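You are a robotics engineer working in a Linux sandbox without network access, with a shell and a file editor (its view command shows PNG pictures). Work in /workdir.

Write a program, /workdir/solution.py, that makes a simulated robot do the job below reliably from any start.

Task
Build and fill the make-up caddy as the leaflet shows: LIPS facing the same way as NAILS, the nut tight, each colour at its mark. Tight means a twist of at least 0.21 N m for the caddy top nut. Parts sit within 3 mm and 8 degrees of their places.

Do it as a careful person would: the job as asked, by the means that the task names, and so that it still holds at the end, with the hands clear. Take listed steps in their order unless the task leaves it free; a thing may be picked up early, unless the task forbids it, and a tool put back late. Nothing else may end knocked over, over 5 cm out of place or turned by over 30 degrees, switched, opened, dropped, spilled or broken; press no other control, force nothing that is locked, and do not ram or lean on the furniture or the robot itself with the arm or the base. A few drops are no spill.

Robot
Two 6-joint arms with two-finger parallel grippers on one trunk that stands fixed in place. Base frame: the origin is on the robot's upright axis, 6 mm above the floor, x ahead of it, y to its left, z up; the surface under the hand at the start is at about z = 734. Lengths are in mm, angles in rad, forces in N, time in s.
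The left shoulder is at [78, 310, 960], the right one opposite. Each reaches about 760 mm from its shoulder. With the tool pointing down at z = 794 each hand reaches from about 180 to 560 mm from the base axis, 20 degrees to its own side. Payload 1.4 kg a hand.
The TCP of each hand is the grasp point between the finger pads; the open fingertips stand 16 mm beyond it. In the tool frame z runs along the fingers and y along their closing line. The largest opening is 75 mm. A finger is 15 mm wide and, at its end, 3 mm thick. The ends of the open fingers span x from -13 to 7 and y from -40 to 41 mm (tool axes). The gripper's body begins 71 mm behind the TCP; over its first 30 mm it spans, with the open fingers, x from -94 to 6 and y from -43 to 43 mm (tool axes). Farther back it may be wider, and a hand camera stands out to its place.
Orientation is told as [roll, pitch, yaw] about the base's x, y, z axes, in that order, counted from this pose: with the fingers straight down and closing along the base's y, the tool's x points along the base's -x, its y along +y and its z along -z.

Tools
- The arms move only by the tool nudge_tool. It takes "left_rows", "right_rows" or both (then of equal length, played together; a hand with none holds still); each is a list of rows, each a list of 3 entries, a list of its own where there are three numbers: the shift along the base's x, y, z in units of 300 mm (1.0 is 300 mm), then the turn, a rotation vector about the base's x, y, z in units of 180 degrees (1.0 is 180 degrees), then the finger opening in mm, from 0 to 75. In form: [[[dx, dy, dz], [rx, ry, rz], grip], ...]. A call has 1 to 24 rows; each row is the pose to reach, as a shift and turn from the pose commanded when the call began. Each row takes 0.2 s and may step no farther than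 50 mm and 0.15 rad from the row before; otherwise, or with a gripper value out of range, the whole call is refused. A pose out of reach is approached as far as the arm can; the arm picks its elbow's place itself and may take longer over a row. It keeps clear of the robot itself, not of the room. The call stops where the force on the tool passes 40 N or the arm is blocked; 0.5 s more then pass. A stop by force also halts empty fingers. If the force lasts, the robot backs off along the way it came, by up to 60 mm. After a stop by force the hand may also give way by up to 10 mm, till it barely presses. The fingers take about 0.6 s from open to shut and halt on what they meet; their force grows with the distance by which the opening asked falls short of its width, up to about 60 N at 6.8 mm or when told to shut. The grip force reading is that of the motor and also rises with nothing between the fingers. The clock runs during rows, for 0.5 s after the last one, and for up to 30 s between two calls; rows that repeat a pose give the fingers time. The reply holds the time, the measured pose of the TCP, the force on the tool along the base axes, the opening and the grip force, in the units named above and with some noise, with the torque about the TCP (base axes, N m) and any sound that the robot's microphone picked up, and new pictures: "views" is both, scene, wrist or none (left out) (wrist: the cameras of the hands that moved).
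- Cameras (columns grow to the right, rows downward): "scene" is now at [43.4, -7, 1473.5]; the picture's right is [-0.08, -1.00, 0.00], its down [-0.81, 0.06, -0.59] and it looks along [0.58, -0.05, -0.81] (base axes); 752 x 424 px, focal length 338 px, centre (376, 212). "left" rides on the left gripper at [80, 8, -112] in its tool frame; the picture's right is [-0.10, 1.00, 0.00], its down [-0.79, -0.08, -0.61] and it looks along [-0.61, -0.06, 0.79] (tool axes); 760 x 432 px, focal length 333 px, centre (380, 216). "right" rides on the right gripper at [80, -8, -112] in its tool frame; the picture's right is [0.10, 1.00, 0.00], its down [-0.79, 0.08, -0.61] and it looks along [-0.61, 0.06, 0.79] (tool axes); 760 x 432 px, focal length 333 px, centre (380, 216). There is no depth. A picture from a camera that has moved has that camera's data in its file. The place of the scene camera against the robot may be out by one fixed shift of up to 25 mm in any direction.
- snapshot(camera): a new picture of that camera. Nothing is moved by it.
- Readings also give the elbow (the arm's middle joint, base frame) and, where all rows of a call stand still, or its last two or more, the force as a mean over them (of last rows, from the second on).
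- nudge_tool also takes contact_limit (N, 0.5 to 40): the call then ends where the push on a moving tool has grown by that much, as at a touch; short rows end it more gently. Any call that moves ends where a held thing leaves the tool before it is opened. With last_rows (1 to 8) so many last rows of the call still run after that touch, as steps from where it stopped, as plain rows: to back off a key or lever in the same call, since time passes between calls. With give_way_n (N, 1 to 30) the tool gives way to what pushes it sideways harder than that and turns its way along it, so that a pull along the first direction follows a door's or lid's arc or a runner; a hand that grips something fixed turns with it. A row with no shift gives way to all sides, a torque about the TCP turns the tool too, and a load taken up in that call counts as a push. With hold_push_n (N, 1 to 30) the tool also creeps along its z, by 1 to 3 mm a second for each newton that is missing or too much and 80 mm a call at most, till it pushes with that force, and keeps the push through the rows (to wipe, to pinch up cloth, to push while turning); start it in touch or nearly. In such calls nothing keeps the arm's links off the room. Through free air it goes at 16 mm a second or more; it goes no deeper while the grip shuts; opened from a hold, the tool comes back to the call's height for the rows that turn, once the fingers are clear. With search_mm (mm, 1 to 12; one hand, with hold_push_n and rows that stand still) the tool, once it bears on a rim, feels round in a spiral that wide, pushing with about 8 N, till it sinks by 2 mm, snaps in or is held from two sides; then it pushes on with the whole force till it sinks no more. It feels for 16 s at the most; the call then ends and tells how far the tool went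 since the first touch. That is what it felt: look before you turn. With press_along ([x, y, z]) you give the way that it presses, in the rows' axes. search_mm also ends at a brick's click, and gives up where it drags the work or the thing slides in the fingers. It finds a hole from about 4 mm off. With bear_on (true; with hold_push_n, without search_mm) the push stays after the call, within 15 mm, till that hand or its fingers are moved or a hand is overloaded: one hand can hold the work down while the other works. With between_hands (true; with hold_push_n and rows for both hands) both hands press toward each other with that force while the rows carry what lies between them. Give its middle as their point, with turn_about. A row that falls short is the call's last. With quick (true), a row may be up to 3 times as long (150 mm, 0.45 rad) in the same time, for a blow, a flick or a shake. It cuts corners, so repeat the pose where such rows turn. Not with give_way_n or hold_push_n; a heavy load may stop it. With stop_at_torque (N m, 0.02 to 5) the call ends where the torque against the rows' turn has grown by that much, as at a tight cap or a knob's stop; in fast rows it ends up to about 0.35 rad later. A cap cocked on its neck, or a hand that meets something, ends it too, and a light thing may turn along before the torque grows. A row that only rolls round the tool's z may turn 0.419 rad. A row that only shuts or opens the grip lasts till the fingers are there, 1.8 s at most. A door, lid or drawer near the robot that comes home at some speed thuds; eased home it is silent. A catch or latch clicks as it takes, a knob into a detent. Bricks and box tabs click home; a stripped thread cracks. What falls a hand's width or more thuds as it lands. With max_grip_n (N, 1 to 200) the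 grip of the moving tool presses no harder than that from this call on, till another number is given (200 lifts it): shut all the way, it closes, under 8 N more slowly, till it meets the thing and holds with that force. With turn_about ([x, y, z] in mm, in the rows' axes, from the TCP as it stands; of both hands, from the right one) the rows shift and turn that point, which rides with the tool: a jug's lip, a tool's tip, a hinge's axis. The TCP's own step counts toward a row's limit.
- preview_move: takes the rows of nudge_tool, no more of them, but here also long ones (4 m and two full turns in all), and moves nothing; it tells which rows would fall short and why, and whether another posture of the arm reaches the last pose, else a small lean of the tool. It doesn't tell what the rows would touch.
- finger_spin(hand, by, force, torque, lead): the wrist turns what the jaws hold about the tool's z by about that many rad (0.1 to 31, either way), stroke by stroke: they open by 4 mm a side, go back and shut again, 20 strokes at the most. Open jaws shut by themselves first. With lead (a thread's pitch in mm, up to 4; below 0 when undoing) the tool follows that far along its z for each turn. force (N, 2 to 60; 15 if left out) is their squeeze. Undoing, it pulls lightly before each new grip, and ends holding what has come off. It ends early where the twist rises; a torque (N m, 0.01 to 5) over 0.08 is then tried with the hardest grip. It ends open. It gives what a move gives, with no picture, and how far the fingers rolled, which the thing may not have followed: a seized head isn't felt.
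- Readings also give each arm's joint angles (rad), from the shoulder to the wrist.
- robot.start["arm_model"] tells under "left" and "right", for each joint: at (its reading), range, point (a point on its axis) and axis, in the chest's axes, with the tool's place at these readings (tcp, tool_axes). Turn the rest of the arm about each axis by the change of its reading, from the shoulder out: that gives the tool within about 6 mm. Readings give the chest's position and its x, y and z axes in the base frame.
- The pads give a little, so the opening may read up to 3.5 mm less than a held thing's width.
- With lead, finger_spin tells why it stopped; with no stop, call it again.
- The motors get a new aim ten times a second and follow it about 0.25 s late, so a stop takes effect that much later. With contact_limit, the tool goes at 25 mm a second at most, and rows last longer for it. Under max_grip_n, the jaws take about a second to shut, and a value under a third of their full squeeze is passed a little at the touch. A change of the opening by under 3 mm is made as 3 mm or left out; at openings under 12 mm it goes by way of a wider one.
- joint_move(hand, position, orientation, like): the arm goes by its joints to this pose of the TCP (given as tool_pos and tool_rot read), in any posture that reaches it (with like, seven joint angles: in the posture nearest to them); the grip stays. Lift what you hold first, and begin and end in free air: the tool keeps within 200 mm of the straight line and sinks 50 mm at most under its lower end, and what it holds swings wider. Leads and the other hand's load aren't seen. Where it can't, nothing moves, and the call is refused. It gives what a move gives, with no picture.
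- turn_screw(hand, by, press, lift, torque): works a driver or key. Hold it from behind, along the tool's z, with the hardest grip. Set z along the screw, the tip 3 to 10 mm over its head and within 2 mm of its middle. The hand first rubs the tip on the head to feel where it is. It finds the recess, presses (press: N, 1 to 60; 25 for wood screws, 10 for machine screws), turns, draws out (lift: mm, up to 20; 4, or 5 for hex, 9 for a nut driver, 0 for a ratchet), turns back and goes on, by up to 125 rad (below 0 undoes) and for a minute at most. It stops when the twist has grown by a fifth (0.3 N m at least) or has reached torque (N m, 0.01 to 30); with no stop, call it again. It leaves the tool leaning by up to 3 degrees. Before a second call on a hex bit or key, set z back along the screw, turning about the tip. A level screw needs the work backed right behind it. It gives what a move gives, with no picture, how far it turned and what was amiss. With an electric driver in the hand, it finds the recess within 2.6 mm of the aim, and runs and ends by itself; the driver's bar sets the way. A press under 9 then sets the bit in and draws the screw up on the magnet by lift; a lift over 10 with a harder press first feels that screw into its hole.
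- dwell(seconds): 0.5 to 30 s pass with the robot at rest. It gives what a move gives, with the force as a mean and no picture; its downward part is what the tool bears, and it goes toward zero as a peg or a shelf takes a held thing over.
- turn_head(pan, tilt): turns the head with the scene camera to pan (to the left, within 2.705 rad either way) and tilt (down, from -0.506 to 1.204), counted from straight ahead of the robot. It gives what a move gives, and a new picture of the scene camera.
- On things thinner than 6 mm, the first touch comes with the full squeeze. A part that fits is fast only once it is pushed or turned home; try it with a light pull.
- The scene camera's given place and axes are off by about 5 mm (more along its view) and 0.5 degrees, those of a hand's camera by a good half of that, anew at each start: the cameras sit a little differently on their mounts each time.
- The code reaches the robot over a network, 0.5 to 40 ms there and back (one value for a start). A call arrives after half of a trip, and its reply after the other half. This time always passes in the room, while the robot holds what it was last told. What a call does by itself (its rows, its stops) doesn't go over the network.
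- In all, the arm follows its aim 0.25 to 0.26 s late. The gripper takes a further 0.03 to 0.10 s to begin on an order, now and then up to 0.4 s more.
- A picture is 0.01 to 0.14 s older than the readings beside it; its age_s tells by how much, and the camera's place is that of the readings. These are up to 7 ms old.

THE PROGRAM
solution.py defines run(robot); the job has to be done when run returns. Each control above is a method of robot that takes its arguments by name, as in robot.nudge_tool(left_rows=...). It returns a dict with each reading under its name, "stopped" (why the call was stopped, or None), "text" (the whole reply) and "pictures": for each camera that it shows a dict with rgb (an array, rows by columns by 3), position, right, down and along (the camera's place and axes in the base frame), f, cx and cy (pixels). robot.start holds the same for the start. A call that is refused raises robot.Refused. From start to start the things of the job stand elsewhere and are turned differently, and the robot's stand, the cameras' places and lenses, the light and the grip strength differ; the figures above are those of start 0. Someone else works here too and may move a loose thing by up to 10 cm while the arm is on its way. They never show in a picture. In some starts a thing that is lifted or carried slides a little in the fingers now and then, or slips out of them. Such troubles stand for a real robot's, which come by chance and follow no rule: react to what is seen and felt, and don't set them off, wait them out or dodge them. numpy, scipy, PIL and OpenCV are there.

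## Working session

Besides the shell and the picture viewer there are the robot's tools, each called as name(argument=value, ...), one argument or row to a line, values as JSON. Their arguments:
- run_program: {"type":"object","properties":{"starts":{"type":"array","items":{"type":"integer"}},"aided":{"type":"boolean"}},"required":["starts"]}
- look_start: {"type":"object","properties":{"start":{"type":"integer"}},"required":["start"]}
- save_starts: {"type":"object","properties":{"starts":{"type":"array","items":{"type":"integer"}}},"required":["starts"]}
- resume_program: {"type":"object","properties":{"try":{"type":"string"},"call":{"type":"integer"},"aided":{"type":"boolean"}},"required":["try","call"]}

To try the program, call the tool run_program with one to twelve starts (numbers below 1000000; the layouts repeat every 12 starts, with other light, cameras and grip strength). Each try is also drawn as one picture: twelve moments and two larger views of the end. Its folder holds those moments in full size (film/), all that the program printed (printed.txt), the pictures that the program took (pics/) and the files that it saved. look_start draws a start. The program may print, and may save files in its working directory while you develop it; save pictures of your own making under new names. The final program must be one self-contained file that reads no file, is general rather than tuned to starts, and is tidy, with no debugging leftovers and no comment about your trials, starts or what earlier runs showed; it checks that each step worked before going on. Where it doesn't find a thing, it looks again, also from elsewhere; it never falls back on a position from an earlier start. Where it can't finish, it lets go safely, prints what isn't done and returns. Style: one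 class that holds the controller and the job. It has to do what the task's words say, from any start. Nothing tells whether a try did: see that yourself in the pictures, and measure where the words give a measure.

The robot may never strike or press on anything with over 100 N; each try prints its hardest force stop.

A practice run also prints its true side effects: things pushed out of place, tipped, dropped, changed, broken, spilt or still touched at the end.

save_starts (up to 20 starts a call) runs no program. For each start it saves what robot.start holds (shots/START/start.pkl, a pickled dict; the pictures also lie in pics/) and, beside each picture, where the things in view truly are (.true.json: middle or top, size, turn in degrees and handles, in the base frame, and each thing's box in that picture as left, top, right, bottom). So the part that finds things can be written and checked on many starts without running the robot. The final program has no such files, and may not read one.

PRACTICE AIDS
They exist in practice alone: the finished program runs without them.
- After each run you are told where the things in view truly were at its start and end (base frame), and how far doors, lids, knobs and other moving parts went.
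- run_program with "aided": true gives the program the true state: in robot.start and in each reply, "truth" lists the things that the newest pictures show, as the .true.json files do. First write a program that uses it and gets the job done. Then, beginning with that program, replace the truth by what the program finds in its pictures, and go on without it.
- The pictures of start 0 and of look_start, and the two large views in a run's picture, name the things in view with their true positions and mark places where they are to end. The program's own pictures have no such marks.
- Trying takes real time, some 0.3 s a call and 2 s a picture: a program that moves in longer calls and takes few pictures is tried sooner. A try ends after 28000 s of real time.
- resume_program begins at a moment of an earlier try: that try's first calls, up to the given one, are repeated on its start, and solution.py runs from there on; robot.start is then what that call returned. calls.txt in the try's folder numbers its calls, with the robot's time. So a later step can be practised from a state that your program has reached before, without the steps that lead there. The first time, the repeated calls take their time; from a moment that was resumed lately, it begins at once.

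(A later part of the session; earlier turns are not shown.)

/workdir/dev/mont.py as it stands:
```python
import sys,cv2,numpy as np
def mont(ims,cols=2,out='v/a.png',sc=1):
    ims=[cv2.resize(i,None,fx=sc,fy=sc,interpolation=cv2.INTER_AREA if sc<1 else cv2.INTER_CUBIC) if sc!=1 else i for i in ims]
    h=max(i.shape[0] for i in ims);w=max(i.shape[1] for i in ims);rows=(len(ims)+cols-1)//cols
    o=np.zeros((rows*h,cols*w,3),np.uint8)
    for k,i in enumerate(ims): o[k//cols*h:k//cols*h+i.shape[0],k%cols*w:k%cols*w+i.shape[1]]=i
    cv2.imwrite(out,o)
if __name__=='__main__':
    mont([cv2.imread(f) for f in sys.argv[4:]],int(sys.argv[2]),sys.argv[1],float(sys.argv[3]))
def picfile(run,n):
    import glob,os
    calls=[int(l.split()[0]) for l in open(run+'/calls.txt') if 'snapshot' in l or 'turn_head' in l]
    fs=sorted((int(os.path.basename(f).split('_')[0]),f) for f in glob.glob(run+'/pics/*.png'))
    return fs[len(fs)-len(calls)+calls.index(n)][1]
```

```bash
cd /workdir/dev/src && cat p5.py p6.py
```

```text
    # ------------------------------------------------------------ finding

    def survey_table(self):
        """Finds the base and the trays with the scene camera, clearing its view as far as needed."""
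        large = [self.base] + self.trays
        for thing in large:
            thing.area = np.array([500.0, 0, 740]), 700
        for pan, tilt, inward in ((0, 1.0, None), (-0.3, 0.95, -1), (0.3, 0.95, 1), (0, 0.8, None)):
            for arm in self.arms:
                self.park(arm, -45 * DEG * inward if arm.side == inward else None)
            picture = self.robot.turn_head(pan=pan, tilt=tilt)["pictures"]["scene"]
            self.put(self.scene, None, camera_pose(picture), spread([12, 12, 14, 0.01, 0.01, 0.01]))
            view = self.picture()
            for thing in sorted(large, key=lambda thing: not thing.found):
                if not (thing.found and self.sees(view, thing)):
                    self.hunt(view, thing, 0.74)
            self.trays.sort(key=lambda tray: -self.place_of(tray)[Y])
            if all(thing.found for thing in large):
                return
        raise RuntimeError("the base or a tray was not found")

    def search(self, arm, things):
        """Looks round the things' area till each was seen from two sides."""
        views = [(-40, 0, 200, 0), (-20, 0, 160, 40), (-20, 0, 160, -40), (50, 0, 160, 25), (50, 0, 160, -25),
                 (-120, 0, 220, 0), (0, 80, 200, 70), (0, -80, 200, -70), (90, 60, 200, 0), (90, -60, 200, 0),
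                 (-60, 0, 120, 85), (-60, 0, 120, -85)]
        self.engage(arm)
        if not arm.held:
            self.grip(arm, 75)
        for x, y, distance, yaw in views:
            wanted = [thing for thing in things if not thing.found or thing.sightings < 2]
            if not wanted:
                break
            point = np.r_[wanted[0].area[0][:2] + [x, y], self.place_of(self.table)[Z] + 30]
            if self.point_at(arm, point, distance, yaw * DEG, 5 * DEG):
                self.look(arm)
        return all(thing.found for thing in things)

    def calibrate_arm(self, arm):
        """Learns an arm's errors from looking at the base from several sides."""
        middle = self.place_of(self.base) + BASE_TOP * UP
        self.engage(arm)
        self.point_at(arm, middle, 260)
        self.calibrate_camera(arm)
        good = 0
        for distance, yaw in ((260, 0), (210, 50), (210, -50), (300, 25), (300, -25), (350, 0)):
            if good < 3 and self.point_at(arm, middle, distance, yaw * DEG):
                good += self.sees(self.picture(arm), self.base)
        if not good:
            raise RuntimeError(f"the {arm.name} hand's camera does not find the base")

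    def name_lipsticks(self):
        """Gives each lipstick the colour that suits it best beside the others."""
        tints = np.float32([[np.median(thing.tints or [np.ones(3)], axis=0) for thing in self.lipsticks]])
        seen, typical = cv2.cvtColor(tints, cv2.COLOR_RGB2HSV)[0][:, None], np.array(list(LIPSTICK_TINTS.values()))
        cost = (np.abs(wrap(seen[..., 0] - typical[:, 0], 360)) / 8 + np.abs(seen[..., 1] - typical[:, 1]) / 0.12
                + np.abs(np.log(seen[..., 2] / typical[:, 2])) / 0.35)
        for thing, column in zip(self.lipsticks, linear_sum_assignment(cost)[1]):
            thing.colour = list(LIPSTICK_TINTS)[column]
            thing.name = f"{thing.colour} lipstick"

    def survey(self):
        self.survey_table()
        loads = [self.dividers + [self.tier, self.nut], self.lipsticks + self.varnishes]
        for arm, tray in zip(self.arms, self.trays):
            self.fences.append(fences(self.pose(tray), arm.side))
            arm.rest = arm.side * max(arm.side * arm.rest, arm.side * self.heading(arm, self.place_of(tray)))
        for arm, tray, things in list(zip(self.arms, self.trays, loads))[::-1]:
            self.calibrate_arm(arm)
            for thing in things:
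                thing.area = self.place_of(tray), 230
            if not self.search(arm, things):
                raise RuntimeError("not found: " + ", ".join(thing.name for thing in things if not thing.found))
        self.name_lipsticks()

    # ------------------------------------------------------------ planning

    def effort(self, arm, pose, boxes, opening):
        """What speaks against a tool pose: joints near their ends, and little room round the hand."""
        q = None if pose is None else self.solve(arm, pose)
        if q is None:
            return math.inf
        room = box_distance(boxes, pose, hand_balls(arm.side, round(opening)), 14)
        strain = np.maximum(0, 1 - np.minimum(q - JOINT_RANGE[0], JOINT_RANGE[1] - q) / 0.4)
        return 3 * strain @ strain + ((14 - room) / 6) ** 2 if room > 1.5 else math.inf

    def grasp_pose(self, arm, thing, exact, margin=0.1):
        """The tool's pose nearest to the exact one of a grasp, and the lean between them."""
        pose = self.leaned(arm, exact, margin=margin, most=9 if thing.kind in ("divider", "tier") else 0)
        return pose, 0.0 if pose is None else norm(to_twist(inverse(exact) @ pose)[3:])

    def picks(self, thing, at=None):
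        """The ways to pick a thing up where it is (or at a pose), as (cost, arm, grasp), the best first."""
        boxes, at, ways = self.obstacles(without=[thing]), self.pose(thing) if at is None else at, []
        own = gather_boxes([(IDENTITY, thing.shape.boxes)])
        for arm in self.arms:
            if norm(at[:2, 3] - arm.shoulder.pose[:2, 3]) < 730:
                body = hand_balls(arm.side, 50)
                for grasp in grasps(thing.kind):
                    pose, lean = self.grasp_pose(arm, thing, at @ grasp.pose)
                    cost = grasp.cost + lean / (2 * DEG) + self.effort(arm, pose, boxes, grasp.opening)
                    if cost < math.inf and box_distance(own, grasp.pose, body[body[:, 3] > 0]) > 5:
                        ways.append((cost, arm, grasp))
        return sorted(ways, key=lambda way: way[0])

    def plan(self, picks, goals, boxes):
        """The cheapest pick that can also be set down at one of the goals."""
        best = Record(cost=math.inf)
        for cost, arm, grasp in picks:
            if cost >= best.cost:
                break
            for number, goal in enumerate(goals):
                total = cost + self.effort(arm, goal @ grasp.pose, boxes, grasp.width + 8)
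                if total < best.cost and self.solve(arm, shift(z=35) @ goal @ grasp.pose, 0.1) is not None:
                    best = Record(cost=total, arm=arm, grasp=grasp, goal=number)
        return best

    def list_steps(self):
        """The leaflet's steps. Seats are the equally good poses of a part on its holder."""
        def step(thing, holder, seat):
            seats = [seat @ turn(Z, 2 * math.pi * k / thing.shape.turns) for k in range(thing.shape.turns)]
            return Record(thing=thing, holder=holder, seats=[seat] if thing is self.tier else seats, done=False)

        named = {thing.name: thing for thing in self.things}
        self.dividers.sort(key=lambda thing: self.place_of(thing)[X])
        return ([step(thing, self.base, turn(Z, k * QUARTER) @ shift(50, 0, SLOT_FLOOR))
                 for k, thing in enumerate(self.dividers)]
                + [step(named[colour + " varnish"], self.base, shift(*at, VARNISH_FLOOR))
                   for colour, at in VARNISH_POCKETS.items()]
                + [step(self.tier, self.base, shift(z=TIER_SEAT)), step(self.nut, self.base, shift(z=NUT_SEAT))]
                + [step(named[colour + " lipstick"], self.tier, shift(*at, LIPSTICK_FLOOR))
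                   for colour, at in LIPSTICK_POCKETS.items()])

    def work_route(self):
        """The base's route to a place near both shoulders with room to turn, or None if it is well placed."""
        boxes = self.obstacles(without=self.riders(self.base))
        disc = np.c_[level(ring(141, corners=48), 12), np.zeros(48)]
        left, right = (arm.shoulder.pose[:2, 3] for arm in self.arms)

        def cost(place, margin=11.0):
            room = box_distance(boxes, self.pose(self.table) @ shift(*place), disc)
            return (max(norm(place - left) + 40, norm(place - right)) + 1.2 * max(0, 345 - place[X])
                    + 2 * max(0, 300 - place[X]) + 100 * max(0.0, margin - room))

        here = self.place_of(self.base)[:2]
        for place in sorted(np.array(list(product(range(270, 500, 10), range(-300, 301, 10)))), key=cost):
            if cost(here, 2.0) < cost(place) + 35:
                break
            route = self.drag_route(place)
            if route is not None:
                return route
        return None

    def best_turn(self, steps):
        """The turn of the base that suits these steps best."""
        now, picks, options = self.pose(self.base), [self.picks(step.thing) for step in steps], []
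        riders = self.riders(self.base)
        for angle in np.arange(-180, 180, 15) * DEG:
            pose = now @ turn(Z, angle)
            groups = [(pose @ self.relative(self.base, thing), thing.shape.boxes) for thing in riders]
            moved, costs = list(riders), []
            for step, ways in zip(steps, picks):
                holder = pose @ shift(z=TIER_SEAT if step.holder is self.tier else 0)
                moved.append(step.thing)
                boxes = self.obstacles(without=moved, extra=groups)
                costs.append(min(self.plan(ways, [holder @ seat for seat in step.seats], boxes).cost, 25))
                groups.append((holder @ step.seats[0], step.thing.shape.boxes))
            options.append((sum(costs) + 0.7 * abs(angle), angle, costs, [w[0][0] if w else 99 for w in picks]))
        self.dbg = min(options, key=lambda option: option[0])
        return min(options, key=lambda option: option[0])[1]

    # ------------------------------------------------------------ fine moves

    def commands_for(self, arm, poses):
        commands = [None if pose is None else self.solve(arm, pose, 0.0) for pose in poses]
        if any(q is None for q in commands):
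            raise RuntimeError("a place is out of reach")
        return commands

    def push(self, arm, point, force):
        """What must be added to the command for the tool to bear on a point with a force."""
        wrench = adjoint(arm.shoulder.pose).T @ np.r_[force, np.cross(point, force)]
        return wrench @ arm_jacobian(arm.side, self.true_joints(arm)) / 1000 / JOINT_STIFFNESS

    def glide(self, arm, poses, step=6.0):
        """Moves slowly through poses, leading each joint by its friction."""
        path = [arm.q + arm.droop]
        for q in self.commands_for(arm, poses):
            path += self.ramp(arm, path[-1], q, step)
        lead = JOINT_FRICTION * np.tanh((path[-1] - path[0]) / 0.005)
        commands = self.ramp(arm, arm.command, path[1] + lead, 20) + [q + lead for q in path[2:] + path[-1:] * 2]
        return self.play(arm, commands + path[-1:])

    def shake(self, arm, command, strength=2.2, rows=16):
        """Comes to rest on a command with a fading shake, which frees the joints of their friction."""
        swings = [strength * (1 - i / rows) * (-1) ** (i // 2) for i in range(rows + 1)]
        commands = [command + swing * TREMBLE for swing in swings]
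        return self.play(arm, self.ramp(arm, arm.command, commands[0], 25) + commands[1:])

    def settle(self, arm, pose, tolerance, tries=2):
        """Brings the tool to a nearby pose as exactly as the readings tell."""
        for _ in range(tries):
            miss = to_twist(inverse(pose) @ self.pose(arm.tool))
            if norm(miss * [1, 1, 0.6, 60, 60, 60]) < tolerance:
                return
            self.shake(arm, *self.commands_for(arm, [pose]))
            arm.droop = np.clip(0.3 * arm.droop + 0.7 * (arm.command - arm.q), -0.05, 0.05)

    def work(self, arm, point, stages):
        """Goes through stages (tool pose, force on point, rows), trembling to keep the joints free."""
        path = [arm.command]
        for pose, force, rows in stages:
            goal = self.commands_for(arm, [pose])[0] + self.push(arm, point, force)
            goal = np.clip(goal, JOINT_RANGE[0] + 0.012, JOINT_RANGE[1] - 0.012)
            path += list(np.linspace(path[-1], goal, 1 + max(rows, len(self.ramp(arm, path[-1], goal, 20))))[1:])
        return self.play(arm, [q + (-1) ** (i // 2) * TREMBLE for i, q in enumerate(path[1:-1])] + path[-1:])

    def column(self, arm, pose, heights):
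        """Poses straight over a pose, leaned where the reach requires it."""
        return [self.leaned(arm, shift(z=height) @ pose, margin=0.03) for height in heights]

    def rise(self, arm, height):
        return self.glide(arm, self.column(arm, self.pose(arm.tool), np.linspace(0, height, 6)[1:]), 9)

    def relax(self, arm):
        """Commands the arm to where it is, so that it bears on nothing."""
        self.play(arm, self.ramp(arm, arm.command, arm.q, 8))

    # ------------------------------------------------------------ taking and letting go

    def top_of(self, thing):
        return apply(self.pose(thing), thing.shape.coarse.points)[:, Z].max()

    def headroom(self, arm, pose, thing):
        """How far the tool must rise from a pose for the fingers to be over a thing."""
        return self.top_of(thing) + 14 - apply(pose, hand_balls(arm.side, 40)[:48, :3])[:, Z].min()

    def nearest_arm(self, point):
        return min(self.arms, key=lambda arm: norm(point - arm.shoulder.pose[:3, 3]))

    def has_moved(self, thing, before, limit):
        points = thing.shape.coarse.points if thing is not self.nut else thing.shape.centre[None]
        return not thing.found or norm(apply(self.pose(thing), points) - apply(before, points), axis=1).max() > limit

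    def take(self, arm, thing, grasp):
        """Goes over a thing, looks again, lowers the hand and grips. Tells whether it is held."""
        self.engage(arm)
        self.grip(arm, grasp.opening)
        before, (pose, _) = self.pose(thing), self.grasp_pose(arm, thing, self.pose(thing) @ grasp.pose, 0.08)
        height = self.headroom(arm, pose, thing)
        if not self.travel(arm, *self.column(arm, pose, [height + 10])):
            return False
        for heights, tolerance in (([height], 2.0), (np.linspace(height, 0, 6)[1:], 2.5)):
            self.look(arm)
            pose, _ = self.grasp_pose(arm, thing, self.pose(thing) @ grasp.pose, 0.0)
            if pose is None or self.has_moved(thing, before, 10):
                return False
            poses = self.column(arm, pose, heights)
            self.glide(arm, poses)
            self.settle(arm, poses[-1], tolerance)
        self.look(arm)
        if self.has_moved(thing, before, 12):
            self.rise(arm, height)
            return False
        self.clasp(arm, thing, grasp)
        if not self.holds(arm):
            self.release(arm, self.table, before, grasp.opening, 5)
        return arm.held is thing

    def clasp(self, arm, thing, grasp):
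        """Shuts the fingers on a thing, which centres it between them."""
        arm.held, arm.grasp = thing, grasp
        self.rehang(thing, arm.tool)
        self.grip(arm, 0)
        thing.pose = shift(y=-(thing.pose @ grasp.pose)[Y, 3]) @ thing.pose
        self.loosen(thing, spread([0.7, 0.5, 0.7, 0.02, 0.015, 0.02], grasp.pose))

    @staticmethod
    def holds(arm):
        return abs(arm.gap - arm.grasp.width + 1) < 3.2

    def release(self, arm, holder, pose, opening, doubt):
        """Lets go of the held thing, which is then near pose on holder, and lifts the hand clear."""
        thing = arm.held
        self.relax(arm)
        self.unclasp(arm, holder, pose, opening, doubt)
        arm.droop = np.zeros(6)
        self.rise(arm, self.headroom(arm, self.pose(arm.tool), thing))

    def unclasp(self, arm, holder, pose, opening, doubt):
        thing, arm.held = arm.held, None
        self.grip(arm, opening)
        rise, lean = (0.5, 0.003) if holder is self.table else (2.0, 0.02)
        self.put(thing, holder, pose, spread([doubt, doubt, rise, lean, lean, 0.02 + 2 * doubt / thing.shape.size]))
        thing.area = pose[:3, 3], 170

    # ------------------------------------------------------------ the base

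    def drag_route(self, place):
        """Places along which the base can slide to place past the trays, or None."""
        pose = self.pose(self.base)
        boxes = self.obstacles(without=self.riders(self.base))
        rim = shape_balls(self.base.shape)[self.base.shape.coarse.points[:, Z] < 3] + [0, 0, 10, 0]
        start, routes = pose[:2, 3], []
        for via in [start + (place - start) / 2] + [start + r * way for r in (50, 100, 150) for way in ring(1, corners=24)]:
            route = np.vstack([np.linspace(a, b, 2 + int(norm(b - a) / 22))[1:] for a, b in ((start, via), (via, place))])
            room = [box_distance(boxes, shift(*point - start) @ pose, rim, 12) for point in route]
            if min(room) > min(5.0, box_distance(boxes, pose, rim) - 1):
                routes.append((norm(via - start) + norm(place - via) + sum((12 - r) ** 2 for r in room), route))
        return min(routes, key=lambda route: route[0])[1] if routes else None

    def slide_base(self, poses):
        """Slides the base by its post through poses. Tells whether it could be taken for that."""
        riders = self.riders(self.base)
        way = self.plan(self.picks(self.base), poses[-1:], self.obstacles(without=riders))
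        if way.cost == math.inf or not self.take(way.arm, self.base, way.grasp):
            return False
        arm, lead = way.arm, np.zeros(3)
        hold = inverse(poses[0]) @ self.pose(arm.tool)
        for goal in poses[1:] + poses[-1:]:
            aim = self.leaned(arm, shift(*lead[:2]) @ goal @ turn(Z, lead[2]) @ hold, margin=0.0, most=3)
            if aim is None or not self.play(arm, self.ramp(arm, arm.command, self.solve(arm, aim, 0.0), 7)):
                break
            now = self.pose(arm.tool) @ inverse(hold)
            lead += 0.7 * np.r_[goal[:2, 3] - now[:2, 3], wrap(yaw_of(goal) - yaw_of(now))]
            lead = np.clip(lead, [-18, -18, -0.12], [18, 18, 0.12])
        now = self.pose(arm.tool) @ inverse(hold)
        post = apply(now, np.array([0, 0, hold[Z, 3]]))
        self.release(arm, self.table, shift(*post[:2], self.place_of(self.table)[Z]) @ turn(Z, yaw_of(now)), 45, 5)
        self.point_at(arm, self.place_of(self.base), 190)
        self.look(arm)
        return True

    def bring_base(self, steps):
        """Slides the base within reach of both hands and turns it to suit the steps. Tells whether it moved."""
        before = self.pose(self.base)
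        for _ in range(8):
            self.locate(self.base)
            pose = self.pose(self.base)
            route = self.work_route()
            if route is not None:
                self.slide_base([pose] + [shift(*point - pose[:2, 3]) @ pose for point in route])
                continue
            angle = self.best_turn(steps)
            if abs(angle) < 5 * DEG:
                break
            angle /= math.ceil(abs(angle) / (100 * DEG))
            self.slide_base([pose @ turn(Z, part) for part in np.linspace(0, angle, 2 + int(abs(angle) / 0.25))])
        return self.has_moved(self.base, before, 10)

    def locate(self, thing):
        if not thing.found and not self.search(self.nearest_arm(thing.area[0]), [thing]):
            raise RuntimeError(f"the {thing.name} was not found again")
```

```bash
cd /workdir/dev/src && cat p7.py p8.py p9.py wrap.py; cat ../b.sh ../o.sh
```

```text
    # ------------------------------------------------------------ putting parts in

    def offset(self, step):
        """The twist from the nearest of a step's seats to its part."""
        pose = self.relative(step.holder, step.thing)
        return min((to_twist(inverse(seat) @ pose) for seat in step.seats), key=lambda twist: norm(twist[3:]))

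    def is_near(self, step, aside, above):
        offset = self.offset(step)
        return norm(offset[:2]) < aside and -4 < offset[Z] < above and norm(offset[3:5]) < 7 * DEG

    def entry(self, step, seat, signs, height, back=0.0, dip=0.0):
        """The tool's pose with the held part over its seat, by shares set back from a corner and dipped to it."""
        corner, margin, angles = np.array(ENTRIES[step.thing.kind][1:4]) * signs
        dipped = turn_about(np.r_[corner, 0], dip * DEG * np.array([-angles[Y], angles[X], 0]))
        return self.pose(step.holder) @ seat @ shift(*-back * margin, height) @ dipped @ inverse(step.thing.pose)

    def corners(self, arm, step, seat):
        """The corners of a seat that the held part can be led into, the handiest first."""
        boxes, depth = self.obstacles(without=[step.thing]), ENTRIES[step.thing.kind][0]
        costs = {signs: sum(self.effort(arm, self.entry(step, seat, signs, height, back, 1), boxes, arm.gap)
                            for height, back in ((depth - 6, 0), (depth + 32, 1)))
                 + 2 * (step.thing.kind == "divider" and signs[X] < 0) for signs in product((1, -1), repeat=2)}
        return sorted((signs for signs in costs if costs[signs] < math.inf), key=costs.get) or [(0, 0)]

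    def watch(self, arm, both=False):
        """Looks at the held part and at the base."""
        if not self.holds(arm):
            raise RuntimeError("it slipped out of the fingers")
        self.loosen(arm.held, spread([0.2, 0.1, 0.2, 0.004, 0.008, 0.004], arm.grasp.pose))
        self.loosen(self.base, spread([0.3, 0.3, 0, 0, 0, 0.003]))
        self.loosen(self.tier, spread([0, 0, 0, 0, 0, 0.015 * (self.tier.parent is self.base)]))
        for each in [arm, self.other(arm)][:1 + both]:
            self.look(each)

    def hover(self, arm, step, seat, signs, tolerance):
        """Brings the held part just over the mouth of its seat. Tells whether it got there."""
        self.locate(self.base)
        self.engage(arm)
        depth, before = ENTRIES[step.thing.kind][0], self.pose(self.base)
        arrived = self.travel(arm, self.leaned(arm, self.entry(step, seat, signs, depth + 32, 0, 1), margin=0.03))
        self.watch(arm, both=True)
        if not arrived or self.has_moved(self.base, before, 12):
            return False
        self.glide(arm, [self.entry(step, seat, signs, depth + 6, 1, 1)])
        for _ in range(3):
            self.settle(arm, self.entry(step, seat, signs, depth + 5, 1, 1), tolerance)
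            self.watch(arm)
            aim = self.entry(step, seat, signs, depth + 5, 1, 1) @ step.thing.pose
            if norm(self.place_of(step.thing)[:2] - aim[:2, 3]) < tolerance:
                break
        return self.base.found

    def press_home(self, arm, step, seat, force):
        """Presses the held part down into its seat, rocking it all round."""
        pose, point = self.entry(step, seat, (0, 0), 0), self.place_of(step.thing)
        stages = [(pose, np.r_[way, -force], 4) for way in ring(1.5, corners=4)]
        self.work(arm, point, stages + [(pose, -force * UP, 4), (pose, -2 * UP, 4)])

    def insert(self, arm, step, seat):
        """Leads a corner of the held part into its seat, rights it, presses it home and lets go if it sits."""
        depth, corner, _, _, nudge = ENTRIES[step.thing.kind]
        for attempt in range(6):
            corners = self.corners(arm, step, seat)
            signs = np.array(corners[attempt % len(corners)])
            if not self.hover(arm, step, seat, signs, 1.5):
                continue
            axes = self.pose(step.holder) @ seat
            aside = axes[:3, :2] @ (signs * nudge)
            stages = [((depth - 3, 1, 1), -1.2 * UP, 10), ((depth - 4, 0, 1), aside - 1.5 * UP, 14),
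                      ((depth - 6, 0, 0), aside - 2 * UP, 14), ((0, 0, 0), -3 * UP, 10)]
            self.work(arm, apply(axes, np.r_[signs * corner, depth]),
                      [(self.entry(step, seat, signs, *place), force, rows) for place, force, rows in stages])
            for force in (6, 14):
                if self.is_near(step, 5, depth - 3):
                    self.press_home(arm, step, seat, force)
                self.watch(arm)
                if self.is_near(step, 2.5, 2.2):
                    self.release(arm, step.holder, self.pose(step.holder) @ seat, arm.grasp.width + 10, 0.4)
                    return True
                if not self.is_near(step, 3, depth - 3):
                    break
            self.relax(arm)
            self.rise(arm, depth + 15 - self.offset(step)[Z])
        return False

    # ------------------------------------------------------------ the nut

    def orbit(self, arm, pose):
        """Commands that carry a tool pose clockwise round the post, as far as the wrist allows."""
        post = self.pose(self.base)
        middle = self.heading(arm, post[:3, 3]) - yaw_of(pose @ DOWN)
        commands = [self.solve(arm, post @ turn(Z, middle + angle) @ inverse(post) @ pose, 0.1)
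                    for angle in np.linspace(1.7, -1.7, 25)]
        runs = [list(run) for lacking, run in groupby(commands, lambda q: q is None) if not lacking]
        if max(map(len, runs), default=0) < 5:
            raise RuntimeError("the post is out of reach")
        return np.array(max(runs, key=len))

    def start_nut(self, arm, step):
        """Sets the held nut on the stud. Tells whether it sank onto the thread."""
        for _ in range(6):
            first = self.tool_at(arm, self.orbit(arm, self.entry(step, step.seats[0], (0, 0), 15))[0])
            seat = shift(z=NUT_SEAT) @ turn(Z, yaw_of(inverse(self.pose(self.base)) @ first @ self.nut.pose))
            if not self.hover(arm, step, seat, (0, 0), 1.2):
                continue
            for sway in ([(0, 0)] * 3, ring(1, corners=6)):
                pose = self.entry(step, seat, (0, 0), 8)
                self.work(arm, self.place_of(self.nut), [(pose, np.r_[way, -1.5], 4) for way in [*sway, (0, 0)]])
                self.watch(arm)
                if self.is_near(step, 2.5, 10):
                    return True
            self.rise(arm, 15)
        return False

    def resists(self, arm):
        """Twists the nut with about 0.55 N m, leaning on it so that the base holds. Tells whether it stood."""
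        pose, place = self.tool_at(arm, arm.q + arm.droop), self.place_of(self.nut)
        goal, = self.commands_for(arm, [turn_about(place, -0.085 * UP) @ pose])
        self.play(arm, list(np.linspace(arm.command, goal + self.push(arm, place, -5 * UP), 6)[[1, 2, 3, 4, 5, 5]]))
        return self.holds(arm) and abs(arm.command[5] - arm.q[5]) > 0.056

    def stroke(self, arm, step, commands):
        """Turns the held nut along commands. Tells whether it came tight."""
        commands = commands + self.push(arm, self.place_of(self.nut), -2 * UP)
        while len(commands) > 1 and self.holds(arm):
            rows = self.ramp(arm, arm.command, commands[1], 44) + list(commands[2:])
            ran = self.play(arm, rows[:24], stop_at_torque=0.33)
            if self.holds(arm) and (not ran or self.offset(step)[Z] < 1.5) and self.resists(arm):
                return True
            commands = commands[len(commands) if ran else 1 + norm(commands - arm.q, axis=1).argmin():]
        return False

    def tighten(self, arm, step):
        """Turns the held nut down, stroke by stroke, and lets go. Tells whether it came tight."""
        upright = grasps("nut")[0]
        commands = self.orbit(arm, self.entry(step, step.seats[0], (0, 0), self.offset(step)[Z]))
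        for strokes_left in range(40, -1, -1):
            tight = self.stroke(arm, step, commands)
            on_post = self.pose(self.base) @ shift(z=NUT_SEAT + np.clip(self.offset(step)[Z], 0, 8))
            if tight or not strokes_left:
                self.release(arm, self.base, on_post, 46, 0.3)
                self.loosen(self.base, spread([3, 3, 0, 0, 0, 0.15]))
                return tight
            self.unclasp(arm, self.base, on_post, 46, 0.3)
            commands = self.orbit(arm, on_post @ upright.pose)
            back = commands[:1 + norm(commands - arm.q, axis=1).argmin():2][::-1]
            self.play(arm, self.ramp(arm, arm.command, back[0], 40) + list(back[1:]), quick=True)
            self.shake(arm, back[-1], 2.0, 8)
            self.look(arm)
            if not self.base.found:
                self.rise(arm, 40)
                return False
            commands = self.orbit(arm, self.pose(self.base) @ shift(z=self.nut.pose[Z, 3]) @ upright.pose)
            spin = turn(Z, yaw_of(self.relative(self.nut, arm.tool) @ DOWN))
            self.clasp(arm, self.nut, Record(pose=spin @ upright.pose, width=upright.width))
            if not self.holds(arm):
                raise RuntimeError("it came off the post")

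    # ------------------------------------------------------------ setbacks

    def free_spots(self, thing):
        """Upright poses for a thing on bare table, clear of the base's turning circle, the handiest first."""
        radius = norm(thing.shape.coarse.points[:, :2], axis=1).max() + 12
        boxes, table = self.obstacles(without=[thing]), self.pose(self.table)
        disc = np.c_[level(np.vstack([ring(radius), ring(radius / 2)]), 12), np.zeros(32)]
        spots = [table @ shift(x, y) for x, y in product(range(280, 561, 40), range(-360, 361, 40))]
        spots = [spot for spot in spots if box_distance(boxes, spot, disc) > 11
                 and norm(spot[:3, 3] - self.place_of(self.base)) > 150 + radius]
        spots.sort(key=lambda spot: 0.3 * norm(spot[:3, 3] - self.place_of(thing))
                   + min(abs(norm(spot[:2, 3] - arm.shoulder.pose[:2, 3]) - 380) for arm in self.arms))
        return [spot @ turn(Z, yaw * DEG) for spot in spots[:12] for yaw in range(0, 360, 20)]

    def set_down(self, arm, spots):
        """Stands the held thing on the first of the spots that the arm reaches with ease."""
        thing, boxes = arm.held, self.obstacles()
        costs = [self.effort(arm, spot @ inverse(thing.pose), boxes, arm.gap + 12) + 0.01 * k
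                 for k, spot in enumerate(spots)]
        if min(costs, default=math.inf) == math.inf:
            raise RuntimeError("there is no place to set it down")
        spot = spots[np.argmin(costs)]
        self.engage(arm)
        self.travel(arm, *self.column(arm, spot @ inverse(thing.pose), [25]))
        self.watch(arm)
        self.glide(arm, self.column(arm, spot @ inverse(thing.pose), [5]))
        self.work(arm, spot[:3, 3], [(*self.column(arm, spot @ inverse(thing.pose), [0]), -UP, 12)])
        self.watch(arm)
        spot = shift(*self.place_of(thing)[:2] - spot[:2, 3]) @ spot
        self.release(arm, self.table, spot, arm.grasp.width + 12, 2)
        self.look(arm)

    def lose(self, thing):
        """Notes that a thing has fallen somewhere near its last place."""
        thing.area = self.place_of(thing), 220
        thing.found, thing.known, thing.fallen = False, False, True
        self.put(thing, self.table, self.pose(thing), spread(np.zeros(6)))

    def free_hands(self):
        for arm in self.arms:
            if arm.held and self.holds(arm):
                self.set_down(arm, self.free_spots(arm.held))
            if arm.held:
                thing, arm.held = arm.held, None
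                self.lose(thing)

    def restage(self, step, picks):
        """Moves a part to where it can be taken in a way that suits its seat."""
        thing, boxes = step.thing, self.obstacles(without=[step.thing])
        goals = [self.pose(step.holder) @ seat for seat in step.seats]
        spots = self.free_spots(thing)
        for _ in range(40):
            way = self.plan(picks, spots, boxes)
            if way.cost == math.inf:
                break
            spot = spots.pop(way.goal)
            if self.plan(self.picks(thing, spot), goals, boxes).cost < AWKWARD:
                if self.take(way.arm, thing, way.grasp):
                    self.rise(way.arm, 30)
                    self.set_down(way.arm, [spot] + spots)
                return True
        return False

    # ------------------------------------------------------------ the job

    def sits(self, step):
        """Checks by eye that a part is in its seat; if it is not, it counts as fallen."""
        thing, arm = step.thing, next(arm for arm in self.arms if arm.busy)
        for yaw in (None, 0, 60, -60):
            if yaw is None or self.point_at(arm, self.place_of(thing), 170, yaw * DEG):
                self.look(arm)
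                self.locate(self.base)
                if self.in_sight(thing) and self.is_near(step, 2.5, 2.8):
                    return True
        self.lose(thing)
        return False

    def attempt(self, step, last):
        """Tries a step once, or prepares it. Tells whether the step is done."""
        thing = step.thing
        self.free_hands()
        self.locate(self.base)
        self.locate(thing)
        picks = self.picks(thing)
        way = self.plan(picks, [self.pose(step.holder) @ seat for seat in step.seats], self.obstacles(without=[thing]))
        if way.cost > (1e9 if last else AWKWARD):
            if picks and not thing.fallen and self.bring_base([step]) or self.restage(step, picks):
                return False
            if way.cost == math.inf:
                raise RuntimeError("it cannot be taken where it is")
        on_post = thing is self.nut and thing.parent is self.base
        if not self.take(way.arm, thing, way.grasp):
            return False
        if not on_post:
            self.rise(way.arm, 30)
        if thing is self.nut:
            return (on_post or self.start_nut(way.arm, step)) and self.tighten(way.arm, step) and self.sits(step)
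        return self.insert(way.arm, step, step.seats[way.goal]) and self.sits(step)

    def complete(self, step):
        for count in range(10):
            try:
                step.done = self.attempt(step, count > 4)
            except RuntimeError as trouble:
                print(f"Setback with the {step.thing.name}: {trouble}.")
            if step.done:
                return
        raise RuntimeError(f"the {step.thing.name} could not be put in")

    def run(self):
        try:
            self.survey()
            self.steps = self.list_steps()
            self.bring_base(self.steps)
            for step in self.steps:
                self.complete(step)
            print("The caddy is built and filled.")
        except (RuntimeError, self.robot.Refused) as trouble:
            missing = ", ".join(step.thing.name for step in self.steps if not step.done)
            print(f"Stopped: {trouble}. Not done: {missing or 'all steps'}.")
        try:
            self.free_hands()
            for arm in self.arms:
                if arm.busy:
                    self.park(arm)
        except (RuntimeError, self.robot.Refused) as trouble:
            print(f"The hands could not be cleared: {trouble}.")


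def run(robot):
    CaddyBuilder(robot).run()


# ======== development wrapper
import pickle, time, traceback, copy
np.set_printoptions(precision=1, suppress=True, linewidth=200)
OUT = open('out.txt', 'w', buffering=1)
class Tap:
    def __init__(s, robot):
        s._r = robot; s.start = robot.start if len(robot.start.get('pictures') or ()) == 3 else pickle.load(open('/workdir/shots/0/start.pkl', 'rb')); s.Refused = robot.Refused; s.n = 0; s.log = []; s.t = 0; s.truth = robot.start.get('truth'); s.last = robot.start
    def __getattr__(s, name):
        def f(**k):
            s.n += 1
            r = getattr(s._r, name)(**k); s.t = r.get('t', s.t)
            if r.get('pictures'): s.truth = r.get('truth'); s.pic = list(r['pictures'].values())[0]
            else: s.last = r
            s.log.append((s.n, name, k, {a: b for a, b in r.items() if a not in ('pictures',)}))
            odd = {a: b for a, b in r.items() if b and not (a.startswith(('left_', 'right_', 'chest', 'head', 'stops so', 'stopped in')) or 'joints allow' in a or a in ('text', 't', 'pictures', 'truth'))}
            if odd: print(f'!! {s.n} {name}', str(odd)[:300], file=OUT)
            return r
        return f
class Dev(CaddyBuilder):
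    def __init__(s, robot):
        s.events = []; super().__init__(Tap(robot)); s.t0 = time.process_time()
    def state(s):
        sh = {id(t.shape): t.kind for t in s.things}
        return copy.deepcopy({k: v for k, v in s.__dict__.items() if k not in ('robot', 'events')}, sh)
    def say(s, *a):
        print(f'[{s.robot.n} t{s.robot.t:.0f}]', *a, file=OUT)
    def picture(s, arm=None):
        v = super().picture(arm); v.n = s.robot.n
        s.events.append(('pic', v.n, v.camera.name, {k: x for k, x in s.robot.pic.items() if k != 'rgb'}, s.state(), s.robot.truth))
        return v
    def measure(s, view, frame, shape, colour, blockers, start=None):
        e = s.relative(view.camera, frame); f = super().measure(view, frame, shape, colour, blockers, start)
        l = outline(view, shape, f.pose if f else e, blockers)
        s.events.append(('fit', view.n, frame.name, f and f.quality, l.pixels.astype(np.float32)))
        if f:
            d = to_twist(inverse(e @ shift(*shape.centre)) @ f.pose @ shift(*shape.centre))
            s.say(f'  . {view.camera.name[0]} {frame.name:16s} q{f.quality:.2f} e{f.edges:.2f} p{f.paint:.2f} sh{f.share:.2f} s{f.surprise:.1f} d{norm(d[:3]):.1f} r{norm(d[3:]) / DEG:.1f}', '' if f.quality > GOOD_FIT else 'BAD')
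        return f
    def hunt(s, view, thing, *a, **k):
        thing.fit = None; r = super().hunt(view, thing, *a, **k); thing.fit and s.say('hunt', thing.name, r, thing.fit and round(thing.fit.quality, 2), s.show(thing) if r else ''); return r
    def err(s, arm, pose):
        P = s.pose(arm.tool); return f'{P[:3, 3] - pose[:3, 3]} {to_twist(P @ inverse(pose))[3:] / DEG}'
    def glide(s, arm, poses, *a, **k):
        r = super().glide(arm, poses, *a, **k); s.say('  glide', s.err(arm, poses[-1])); return r
    def shake(s, arm, command, *a, **k):
        P = s.tool_at(arm, command); r = super().shake(arm, command, *a, **k); s.say('  shake', s.err(arm, P), (arm.command - arm.q) * 1e3); return r
    def take(s, arm, thing, grasp):
        s.say('TAKE', thing.name, arm.name, s.show(thing), 'tilt', round(180 - tilt_of(grasp.pose) / DEG), grasp.pose[:3, 3]); r = super().take(arm, thing, grasp); s.say('TOOK', r, arm.gap, arm.q); return r
    def show(s, t):
        P = s.pose(t); return f'{P[:3, 3]} yaw {yaw_of(P) / DEG:.1f} tilt {tilt_of(P) / DEG:.1f}'
def run(robot):
    d = Dev(robot); w0 = time.strftime('%X')
    try: d.run()
    except Exception: print(traceback.format_exc())
    finally:
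        d.events.append(('end', d.robot.n, d.state())); d.say('cpu', round(time.process_time() - d.t0), w0, time.strftime('%X'))
        pickle.dump((d.events, d.robot.log), open('log.pkl', 'wb'))
def _off(s, st): e = s.offset(st); return f'{e[:3]} {e[3:] / DEG}'
def _wrap(name, after=None, before=None):
    def f(s, *a, **k):
        before and before(s, *a, **k); r = getattr(CaddyBuilder, name)(s, *a, **k); after and after(s, r, *a, **k); return r
    setattr(Dev, name, f)
def _cur(s): return next((x for x in getattr(s, 'steps', []) if not x.done), None)
_wrap('watch', lambda s, r, arm, both=False: s.say('WATCH', _off(s, _cur(s)), 'inhand', to_twist(arm.held.pose @ arm.grasp.pose) * [1, 1, 1, 57, 57, 57], arm.gap))
_wrap('work', lambda s, r, arm, *a: s.say('WORK', r, _off(s, _cur(s)), 'F', s.robot.last[arm.name + '_contact_force']))
_wrap('hover', None, lambda s, arm, st, seat, signs, tol: s.say('HOVER', st.thing.name, signs))
_wrap('insert', lambda s, r, arm, st, seat: s.say('INSERTED', st.thing.name, r))
def _allow(s, view, thing, upset):
    c = np.trace(s.covariance); CaddyBuilder.allow_for(s, view, thing, upset)
    if np.trace(s.covariance) > c: s.say('UPSET', thing.name)
Dev.allow_for = _allow
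def resume(s, run, n):
    ev = pickle.load(open(f'/workdir/runs/{run}/log.pkl', 'rb'))[0]; sh = {t.kind: t.shape for t in s.things}
    st = ev[-1][2] if n == ev[-1][1] else [e for e in ev if e[0] == 'pic' and e[1] == n][0][4]
    s.__dict__.update(st); s.robot.n = n; s.t0 = time.process_time()
    for t in s.things: t.shape = sh[t.kind]
    s.fences = [fences(s.pose(t), a.side) for a, t in zip(s.arms, s.trays)]
_wrap('sits', lambda s, r, st: s.say('SITS', st.thing.name, r, st.thing.fit and round(st.thing.fit.quality, 2), _off(s, st)))
_wrap('resists', lambda s, r, arm: s.say('RESISTS', r, s.robot.last[arm.name + '_ft_torque'], (arm.command - arm.q) * 1e3, arm.gap))
_wrap('stroke', lambda s, r, arm, st, c: s.say('STROKE', r, len(c), s.robot.last[arm.name + '_ft_torque'], round((arm.command - arm.q)[5] * 1e3), s.offset(st)[:3]))
_wrap('best_turn', lambda s, r, steps: s.say('TURN', round(r / DEG), s.show(s.base), np.array(s.dbg[2])))
_wrap('lose', None, lambda s, t: s.say('LOST', t.name, s.show(t)))
_wrap('restage', lambda s, r, *a: s.say('RESTAGED', r), lambda s, st, p: s.say('RESTAGE', st.thing.name, len(p)))
_wrap('set_down', None, lambda s, arm, sp: s.say('SETDOWN', arm.held.name))
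_wrap('survey', lambda s, r: s.say('SURVEYED'))
def _attempt(s, st, last):
    try: return CaddyBuilder.attempt(s, st, last)
    except Exception as e: s.say('SETBACK', st.thing.name, e, [f.name for f in traceback.extract_tb(e.__traceback__) if f.name != 'f'][2:]); raise
Dev.attempt = _attempt
#!/bin/bash
# b.sh [final]
cd /workdir; cat dev/src/p[0-9].py > dev/core.py; if [ "$1" = final ]; then cp dev/core.py solution.py; else cat dev/core.py dev/src/wrap.py $@ > solution.py; fi; python3 -m py_compile solution.py
#!/bin/bash
# o.sh run pattern
grep -E "$2" /workdir/runs/$1/out.txt | sed -E 's/ t[0-9]+\]/]/; s/ +/ /g; s/\[ /[/g; s/ \]/]/g'
```

```bash
cd /workdir/dev && cat rp.py ov.py ed.py x1.py x2.py
```

```text
"""offline replay helpers: from rp import *; d,view=restore('009_start0',21); view=advance(d,23)"""
import sys,glob,json,io,os;sys.path.insert(0,'/workdir/dev')
os.environ['OMP_NUM_THREADS']='1';os.environ['OPENBLAS_NUM_THREADS']='1'
os.system('cd /workdir; cat dev/src/p[0-9].py dev/src/wrap.py > /tmp/all%d.py'%os.getpid())
exec(compile(open('/tmp/all%d.py'%os.getpid()).read().replace("OUT = open('out.txt', 'w', buffering=1)","OUT = sys.stdout"),'/tmp/all%d.py'%os.getpid(),'exec'))
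from mont import mont,picfile
SH=dict(base=base_shape(),tray=tray_shape(),divider=divider_shape(),tier=tier_shape(),nut=nut_shape(),lipstick=lipstick_shape(),varnish=varnish_shape())
@lru_cache(2)
def load(run): return pickle.load(open(f'/workdir/runs/{run}/log.pkl','rb'))
def pics(run): return {e[1]:e for e in load(run)[0] if e[0]=='pic'}
def mk(run,st,n,quiet):
    d=Dev.__new__(Dev);d.__dict__.update(copy.deepcopy(st));d.events=[];d.robot=Record(n=n,t=0,truth=None);d.runname=run
    for t in d.things: t.shape=SH[t.kind]
    d.state=lambda:None
    if quiet: d.say=lambda *a:None
    return d
def getview(d,e):
    pic=dict(e[3],rgb=cv2.imread(picfile('/workdir/runs/'+d.runname,e[1]))[:,:,::-1]);d.robot.n=e[1];d.robot.pic=pic;d.robot.snapshot=lambda camera:{'pictures':{camera:pic}}
    return d.picture({'left':d.arms[0],'right':d.arms[1]}.get(e[2]))
def restore(run,n=None,quiet=False):
    if n is None: return mk(run,load(run)[0][-1][2],0,quiet)
    e=pics(run)[n];d=mk(run,e[4],n,quiet);return d,getview(d,e)
def advance(d,n):
    e=pics(d.runname)[n]
    for k,name,a,r in load(d.runname)[1]:
        if d.robot.n<k<n: d.read(r,d.arms["right_rows" in a])
    for a,b in zip(d.arms,e[4]['arms']): a.command=b.command;a.opening=b.opening
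    return getview(d,e)
def truth(start):
    T={}
    for f in glob.glob(f'/workdir/shots/{start%12}/pics/*.true.json')+glob.glob(f'/workdir/runs/00[389]_start{start%12}/pics/*.true.json'):
        for t in json.load(open(f))['things']: T[t['name'],round(t['centre'][0]/8) if 'divider' in t['name'] else 0]=t
    return list(T.values())
def draw(d,view,things=None,k=2,crop=None,poses=()):
    im=cv2.resize(np.ascontiguousarray(d.robot.pic['rgb'][:,:,::-1]),None,fx=k,fy=k,interpolation=cv2.INTER_CUBIC)
    for t,P in [(t,d.relative(view.camera,t)) for t in (d.things if things is None else things) if t.found]+list(poses):
        for p in outline(view,t.shape,P,d.blockers(view,t)).pixels: cv2.circle(im,tuple(int(x) for x in (p+.5)*k),1,(0,255,0),-1)
    if crop: im=im[crop[1]*k:crop[3]*k,crop[0]*k:crop[2]*k]
    return im
"""ov.py RUN cols scale n1 n2 ... : overlays of fits (green good, red bad); n may be n:x0,y0,x1,y1"""
import sys,glob,pickle,cv2,numpy as np;sys.path.insert(0,'dev')
from mont import mont,picfile
import os
if os.path.exists("v/a.png"): os.remove("v/a.png")
ims=[];C={}
for a in sys.argv[4:]:
    r=sys.argv[1]
    if '/' in a: r,a=a.split('/')
    run=glob.glob(f'runs/{r}' if '_' in r else f'runs/{r}_*')[0]
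    if run not in C: C={run:pickle.load(open(run+'/log.pkl','rb'))[0]}
    n,*crop=a.split(':');n=int(n);im=cv2.imread(picfile(run,n));k=2;im=cv2.resize(im,None,fx=k,fy=k,interpolation=cv2.INTER_CUBIC)
    for e in C[run]:
        if e[0]=='fit' and e[1]==n:
            for p in e[4]: cv2.circle(im,tuple(int(x) for x in (p+.5)*k),1,(0,255,0) if e[3] and e[3]>.5 else (255,0,255),-1)
    if crop: x0,y0,x1,y1=[int(x)*k for x in crop[0].split(',')];im=im[y0:y1,x0:x1].copy()
    cv2.putText(im,f'{run[5:]} {n}',(5,30),0,1,(0,0,255),2);ims.append(im)
mont(ims,int(sys.argv[2]),'v/a.png',float(sys.argv[3])/2)
import re
def sub(f,a,b,n=1):
    p='/workdir/dev/src/'+f+'.py';s=open(p).read();assert s.count(a)>=1,(f,'MISSING',a[:80]);assert n==0 or s.count(a)==n,(f,s.count(a),a[:80]);open(p,'w').write(s.replace(a,b))
def fn(f,new):
    """replace the def with the same name and indent"""
    p='/workdir/dev/src/'+f+'.py';s=open(p).read();new=new.strip('\n');m=re.match(r'( *)def (\w+)\(',new);ind,name=m.groups()
    a=re.search(r'^'+ind+'def '+name+r'\(',s,re.M).start();e=re.compile(r'\n+(?= {0,%d}[^ \n])|\n*\Z'%len(ind)).search(s,a+1).start()
    open(p,'w').write(s[:a]+new+s[e:])
def rm(f,name,ind='    '):
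    p='/workdir/dev/src/'+f+'.py';s=open(p).read()
    a=re.search(r'^'+ind+'def '+name+r'\(',s,re.M).start();e=re.compile(r'\n+(?= {0,%d}[^ \n])|\n*\Z'%len(ind)).search(s,a+1).end()
    open(p,'w').write(s[:a]+s[e:])

def xrun(s):
    s.survey(); steps = s.steps = s.list_steps(); s.bring_base(steps); s.say('BASE', s.show(s.base))
    for st in steps[:9]:
        t = st.thing; s.locate(t)
        way = s.plan(s.picks(t), [s.pose(st.holder) @ x for x in st.seats], s.obstacles(without=[t]))
        arm = way.arm; seat = st.seats[way.goal]
        if not s.take(arm, t, way.grasp): return
        s.rise(arm, 30)
        if not s.insert(arm, st, seat): return
        s.release(arm, st.holder, s.pose(st.holder) @ seat, way.grasp.width + 10, .4); s.loosen(t, spread([0, 0, 2, .02, .02, 0])); s.look(arm)
        s.say('END', t.fit and round(t.fit.quality, 2), _off(s, st)); st.done = True
Dev.run = xrun

def xrun(s):
    resume(s, '011_start0', 379); s.steps[9].seats = [x @ shift(z=1) for x in s.steps[9].seats]
    st = s.steps[9]; t = s.nut; s.locate(t)
    way = s.plan(s.picks(t), [s.pose(st.holder) @ x for x in st.seats], s.obstacles(without=[t])); arm = way.arm
    if not s.take(arm, t, way.grasp): return
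    s.rise(arm, 30)
    P = s.orbit(arm, s.entry(st, st.seats[0], (0, 0), 12))[1]
    seat = shift(z=NUT_SEAT) @ turn(Z, yaw_of(inverse(s.pose(s.base)) @ P @ t.pose))
    s.hover(arm, st, seat, (0, 0), 1.0)
    s.work(arm, s.place_of(t), [(s.entry(st, seat, (0, 0), 8), -1.5 * UP, 16)]); s.watch(arm, True)
    def tr(): return [{a: b for a, b in x.items() if a != 'box'} for x in s.robot.truth if 'nut' in x['name']], [x['yaw'] for x in s.robot.truth if x['name'][-4:] in ('base', 'tier')]
    for k in range(22):
        h = s.offset(st)[Z]
        O = s.orbit(arm, s.entry(st, seat, (0, 0), h) if k == 0 else s.pose(s.base) @ shift(z=NUT_SEAT + NUT_GRIP + h) @ DOWN); Q = s.commands_for(arm, O); dq = s.push(arm, s.place_of(t), -2 * UP)
        Q = s.ramp(arm, arm.command, Q[1] + dq, 15) + [q + dq for q in Q[2:]]
        ok = s.play(arm, Q, stop_at_torque=0.45)
        s.say('STROKE', k, ok, len(Q), s.robot.last[arm.name + '_ft_torque'], s.robot.last[arm.name + '_contact_force'], (arm.command - arm.q) * 1e3, s.offset(st)[:3], arm.q[5])
        if not ok or abs(arm.command - arm.q)[5] > .05: break
        s.rehang(t, s.base); arm.held = None; s.grip(arm, 46); s.loosen(t, spread([1, 1, 1, .03, .03, 0]))
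        O = s.orbit(arm, s.pose(s.base) @ shift(z=NUT_SEAT + NUT_GRIP + s.offset(st)[Z]) @ DOWN); s.put(t, s.base, s.pose(s.base) @ shift(z=NUT_SEAT + s.offset(st)[Z]), spread([.3, .3, 1.5, .005, .005, .005]))
        Q = s.commands_for(arm, O[::-1][:-1]); s.play(arm, s.ramp(arm, arm.command, Q[0], 20) + Q[1:-1][::-2][::-1] + Q[-1:], quick=True); s.shake(arm, Q[-1], 2, 8)
        s.look(arm); s.say('FREE', t.fit and round(t.fit.quality, 2), _off(s, st), tr())
        s.clasp(arm, t, Record(pose=shift(z=23) @ turn(Z, yaw_of(s.relative(t, arm.tool) @ DOWN)) @ DOWN, width=27.5))
    s.loosen(s.base, spread([3, 3, 0, 0, 0, .2])); s.watch(arm, True); s.say('B', s.show(s.base), tr())
    P = s.tool_at(arm, arm.command)
    for a in (.02, .04, .06, .08, .10, .13, .16, .2, .25):
        s.play(arm, s.commands_for(arm, [P @ turn(Z, a)]) * 3); s.say('TIGHT', a, round(to_twist(inverse(P) @ s.pose(arm.tool))[5], 3), s.robot.last[arm.name + '_ft_torque'], (arm.command - arm.q) * 1e3)
    s.loosen(s.base, spread([3, 3, 0, 0, 0, .1])); s.watch(arm); s.say('B', s.show(s.base), tr())
    s.release(arm, s.base, s.pose(t), 46, .4); s.look(arm); st.done = True
    for st in s.steps[10:]:
        t = st.thing; s.locate(t)
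        way = s.plan(s.picks(t), [s.pose(st.holder) @ x for x in st.seats], s.obstacles(without=[t]))
        arm = way.arm; seat = st.seats[way.goal]
        if not s.take(arm, t, way.grasp): return
        s.rise(arm, 30)
        if not s.insert(arm, st, seat): return
        s.release(arm, st.holder, s.pose(st.holder) @ seat, way.grasp.width + 10, .4); s.loosen(t, spread([0, 0, 2, .02, .02, 0])); s.look(arm)
        s.say('END', t.fit and round(t.fit.quality, 2), _off(s, st)); st.done = True
    s.park(arm)
Dev.run = xrun
```

```bash
cd /workdir/dev/src && sed -n 185,222p p4.py; cd /workdir; python3 dev/ov.py 016_start1 2 1.1 4 8 12 16
```

```text
        expected, prior, slope = self.expect(view, frame, shape)
        if start is None:
            fit = fit_shape(view, shape, colour, expected, prior, blockers)
        else:
            fit = refine(view, shape, colour, expected, prior, start, blockers)
        if fit and spot_match(view, shape, fit.pose, blockers) < 0.2:
            fit.quality = 0.0
        if fit and fit.quality > GOOD_FIT:
            stiffness = np.linalg.inv(prior)
            gain = self.covariance @ slope.T @ stiffness
            self.covariance -= gain @ (prior - np.linalg.inv(stiffness + fit.information)) @ gain.T
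            self.covariance = (self.covariance + self.covariance.T) / 2
            step = gain @ fit.twist
            for part in self.frames:
                part.pose = part.pose @ from_twist(step[part.index])
            for arm in self.arms:
                arm.offsets = arm.offsets + step[arm.index]
        return fit

    def sees(self, view, thing, start=None):
        """Measures a thing in a view and tells whether it is there."""
        blockers = self.blockers(view, thing)
        thing.fit = self.measure(view, thing, thing.shape, thing.colour, blockers, start)
        if not self.in_sight(thing):
            return False
        thing.sightings += thing.fit.quality > SURE_FIT and thing.fit.share > 0.4
        index, weight = visible_skin(view, thing.shape, thing.fit.pose, blockers)
        sides = view.soft[index][(weight > 0.1) & (np.abs(thing.shape.skin[:, 5]) < 0.5)]
        if len(sides) > 2:
            thing.tints.append(np.median(sides, axis=0) / view.white)
        return True

    @staticmethod
    def in_sight(thing):
        return bool(thing.fit and thing.fit.quality > GOOD_FIT)

    def should_show(self, thing):
        """Whether the last view had to show a loose thing well."""
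```

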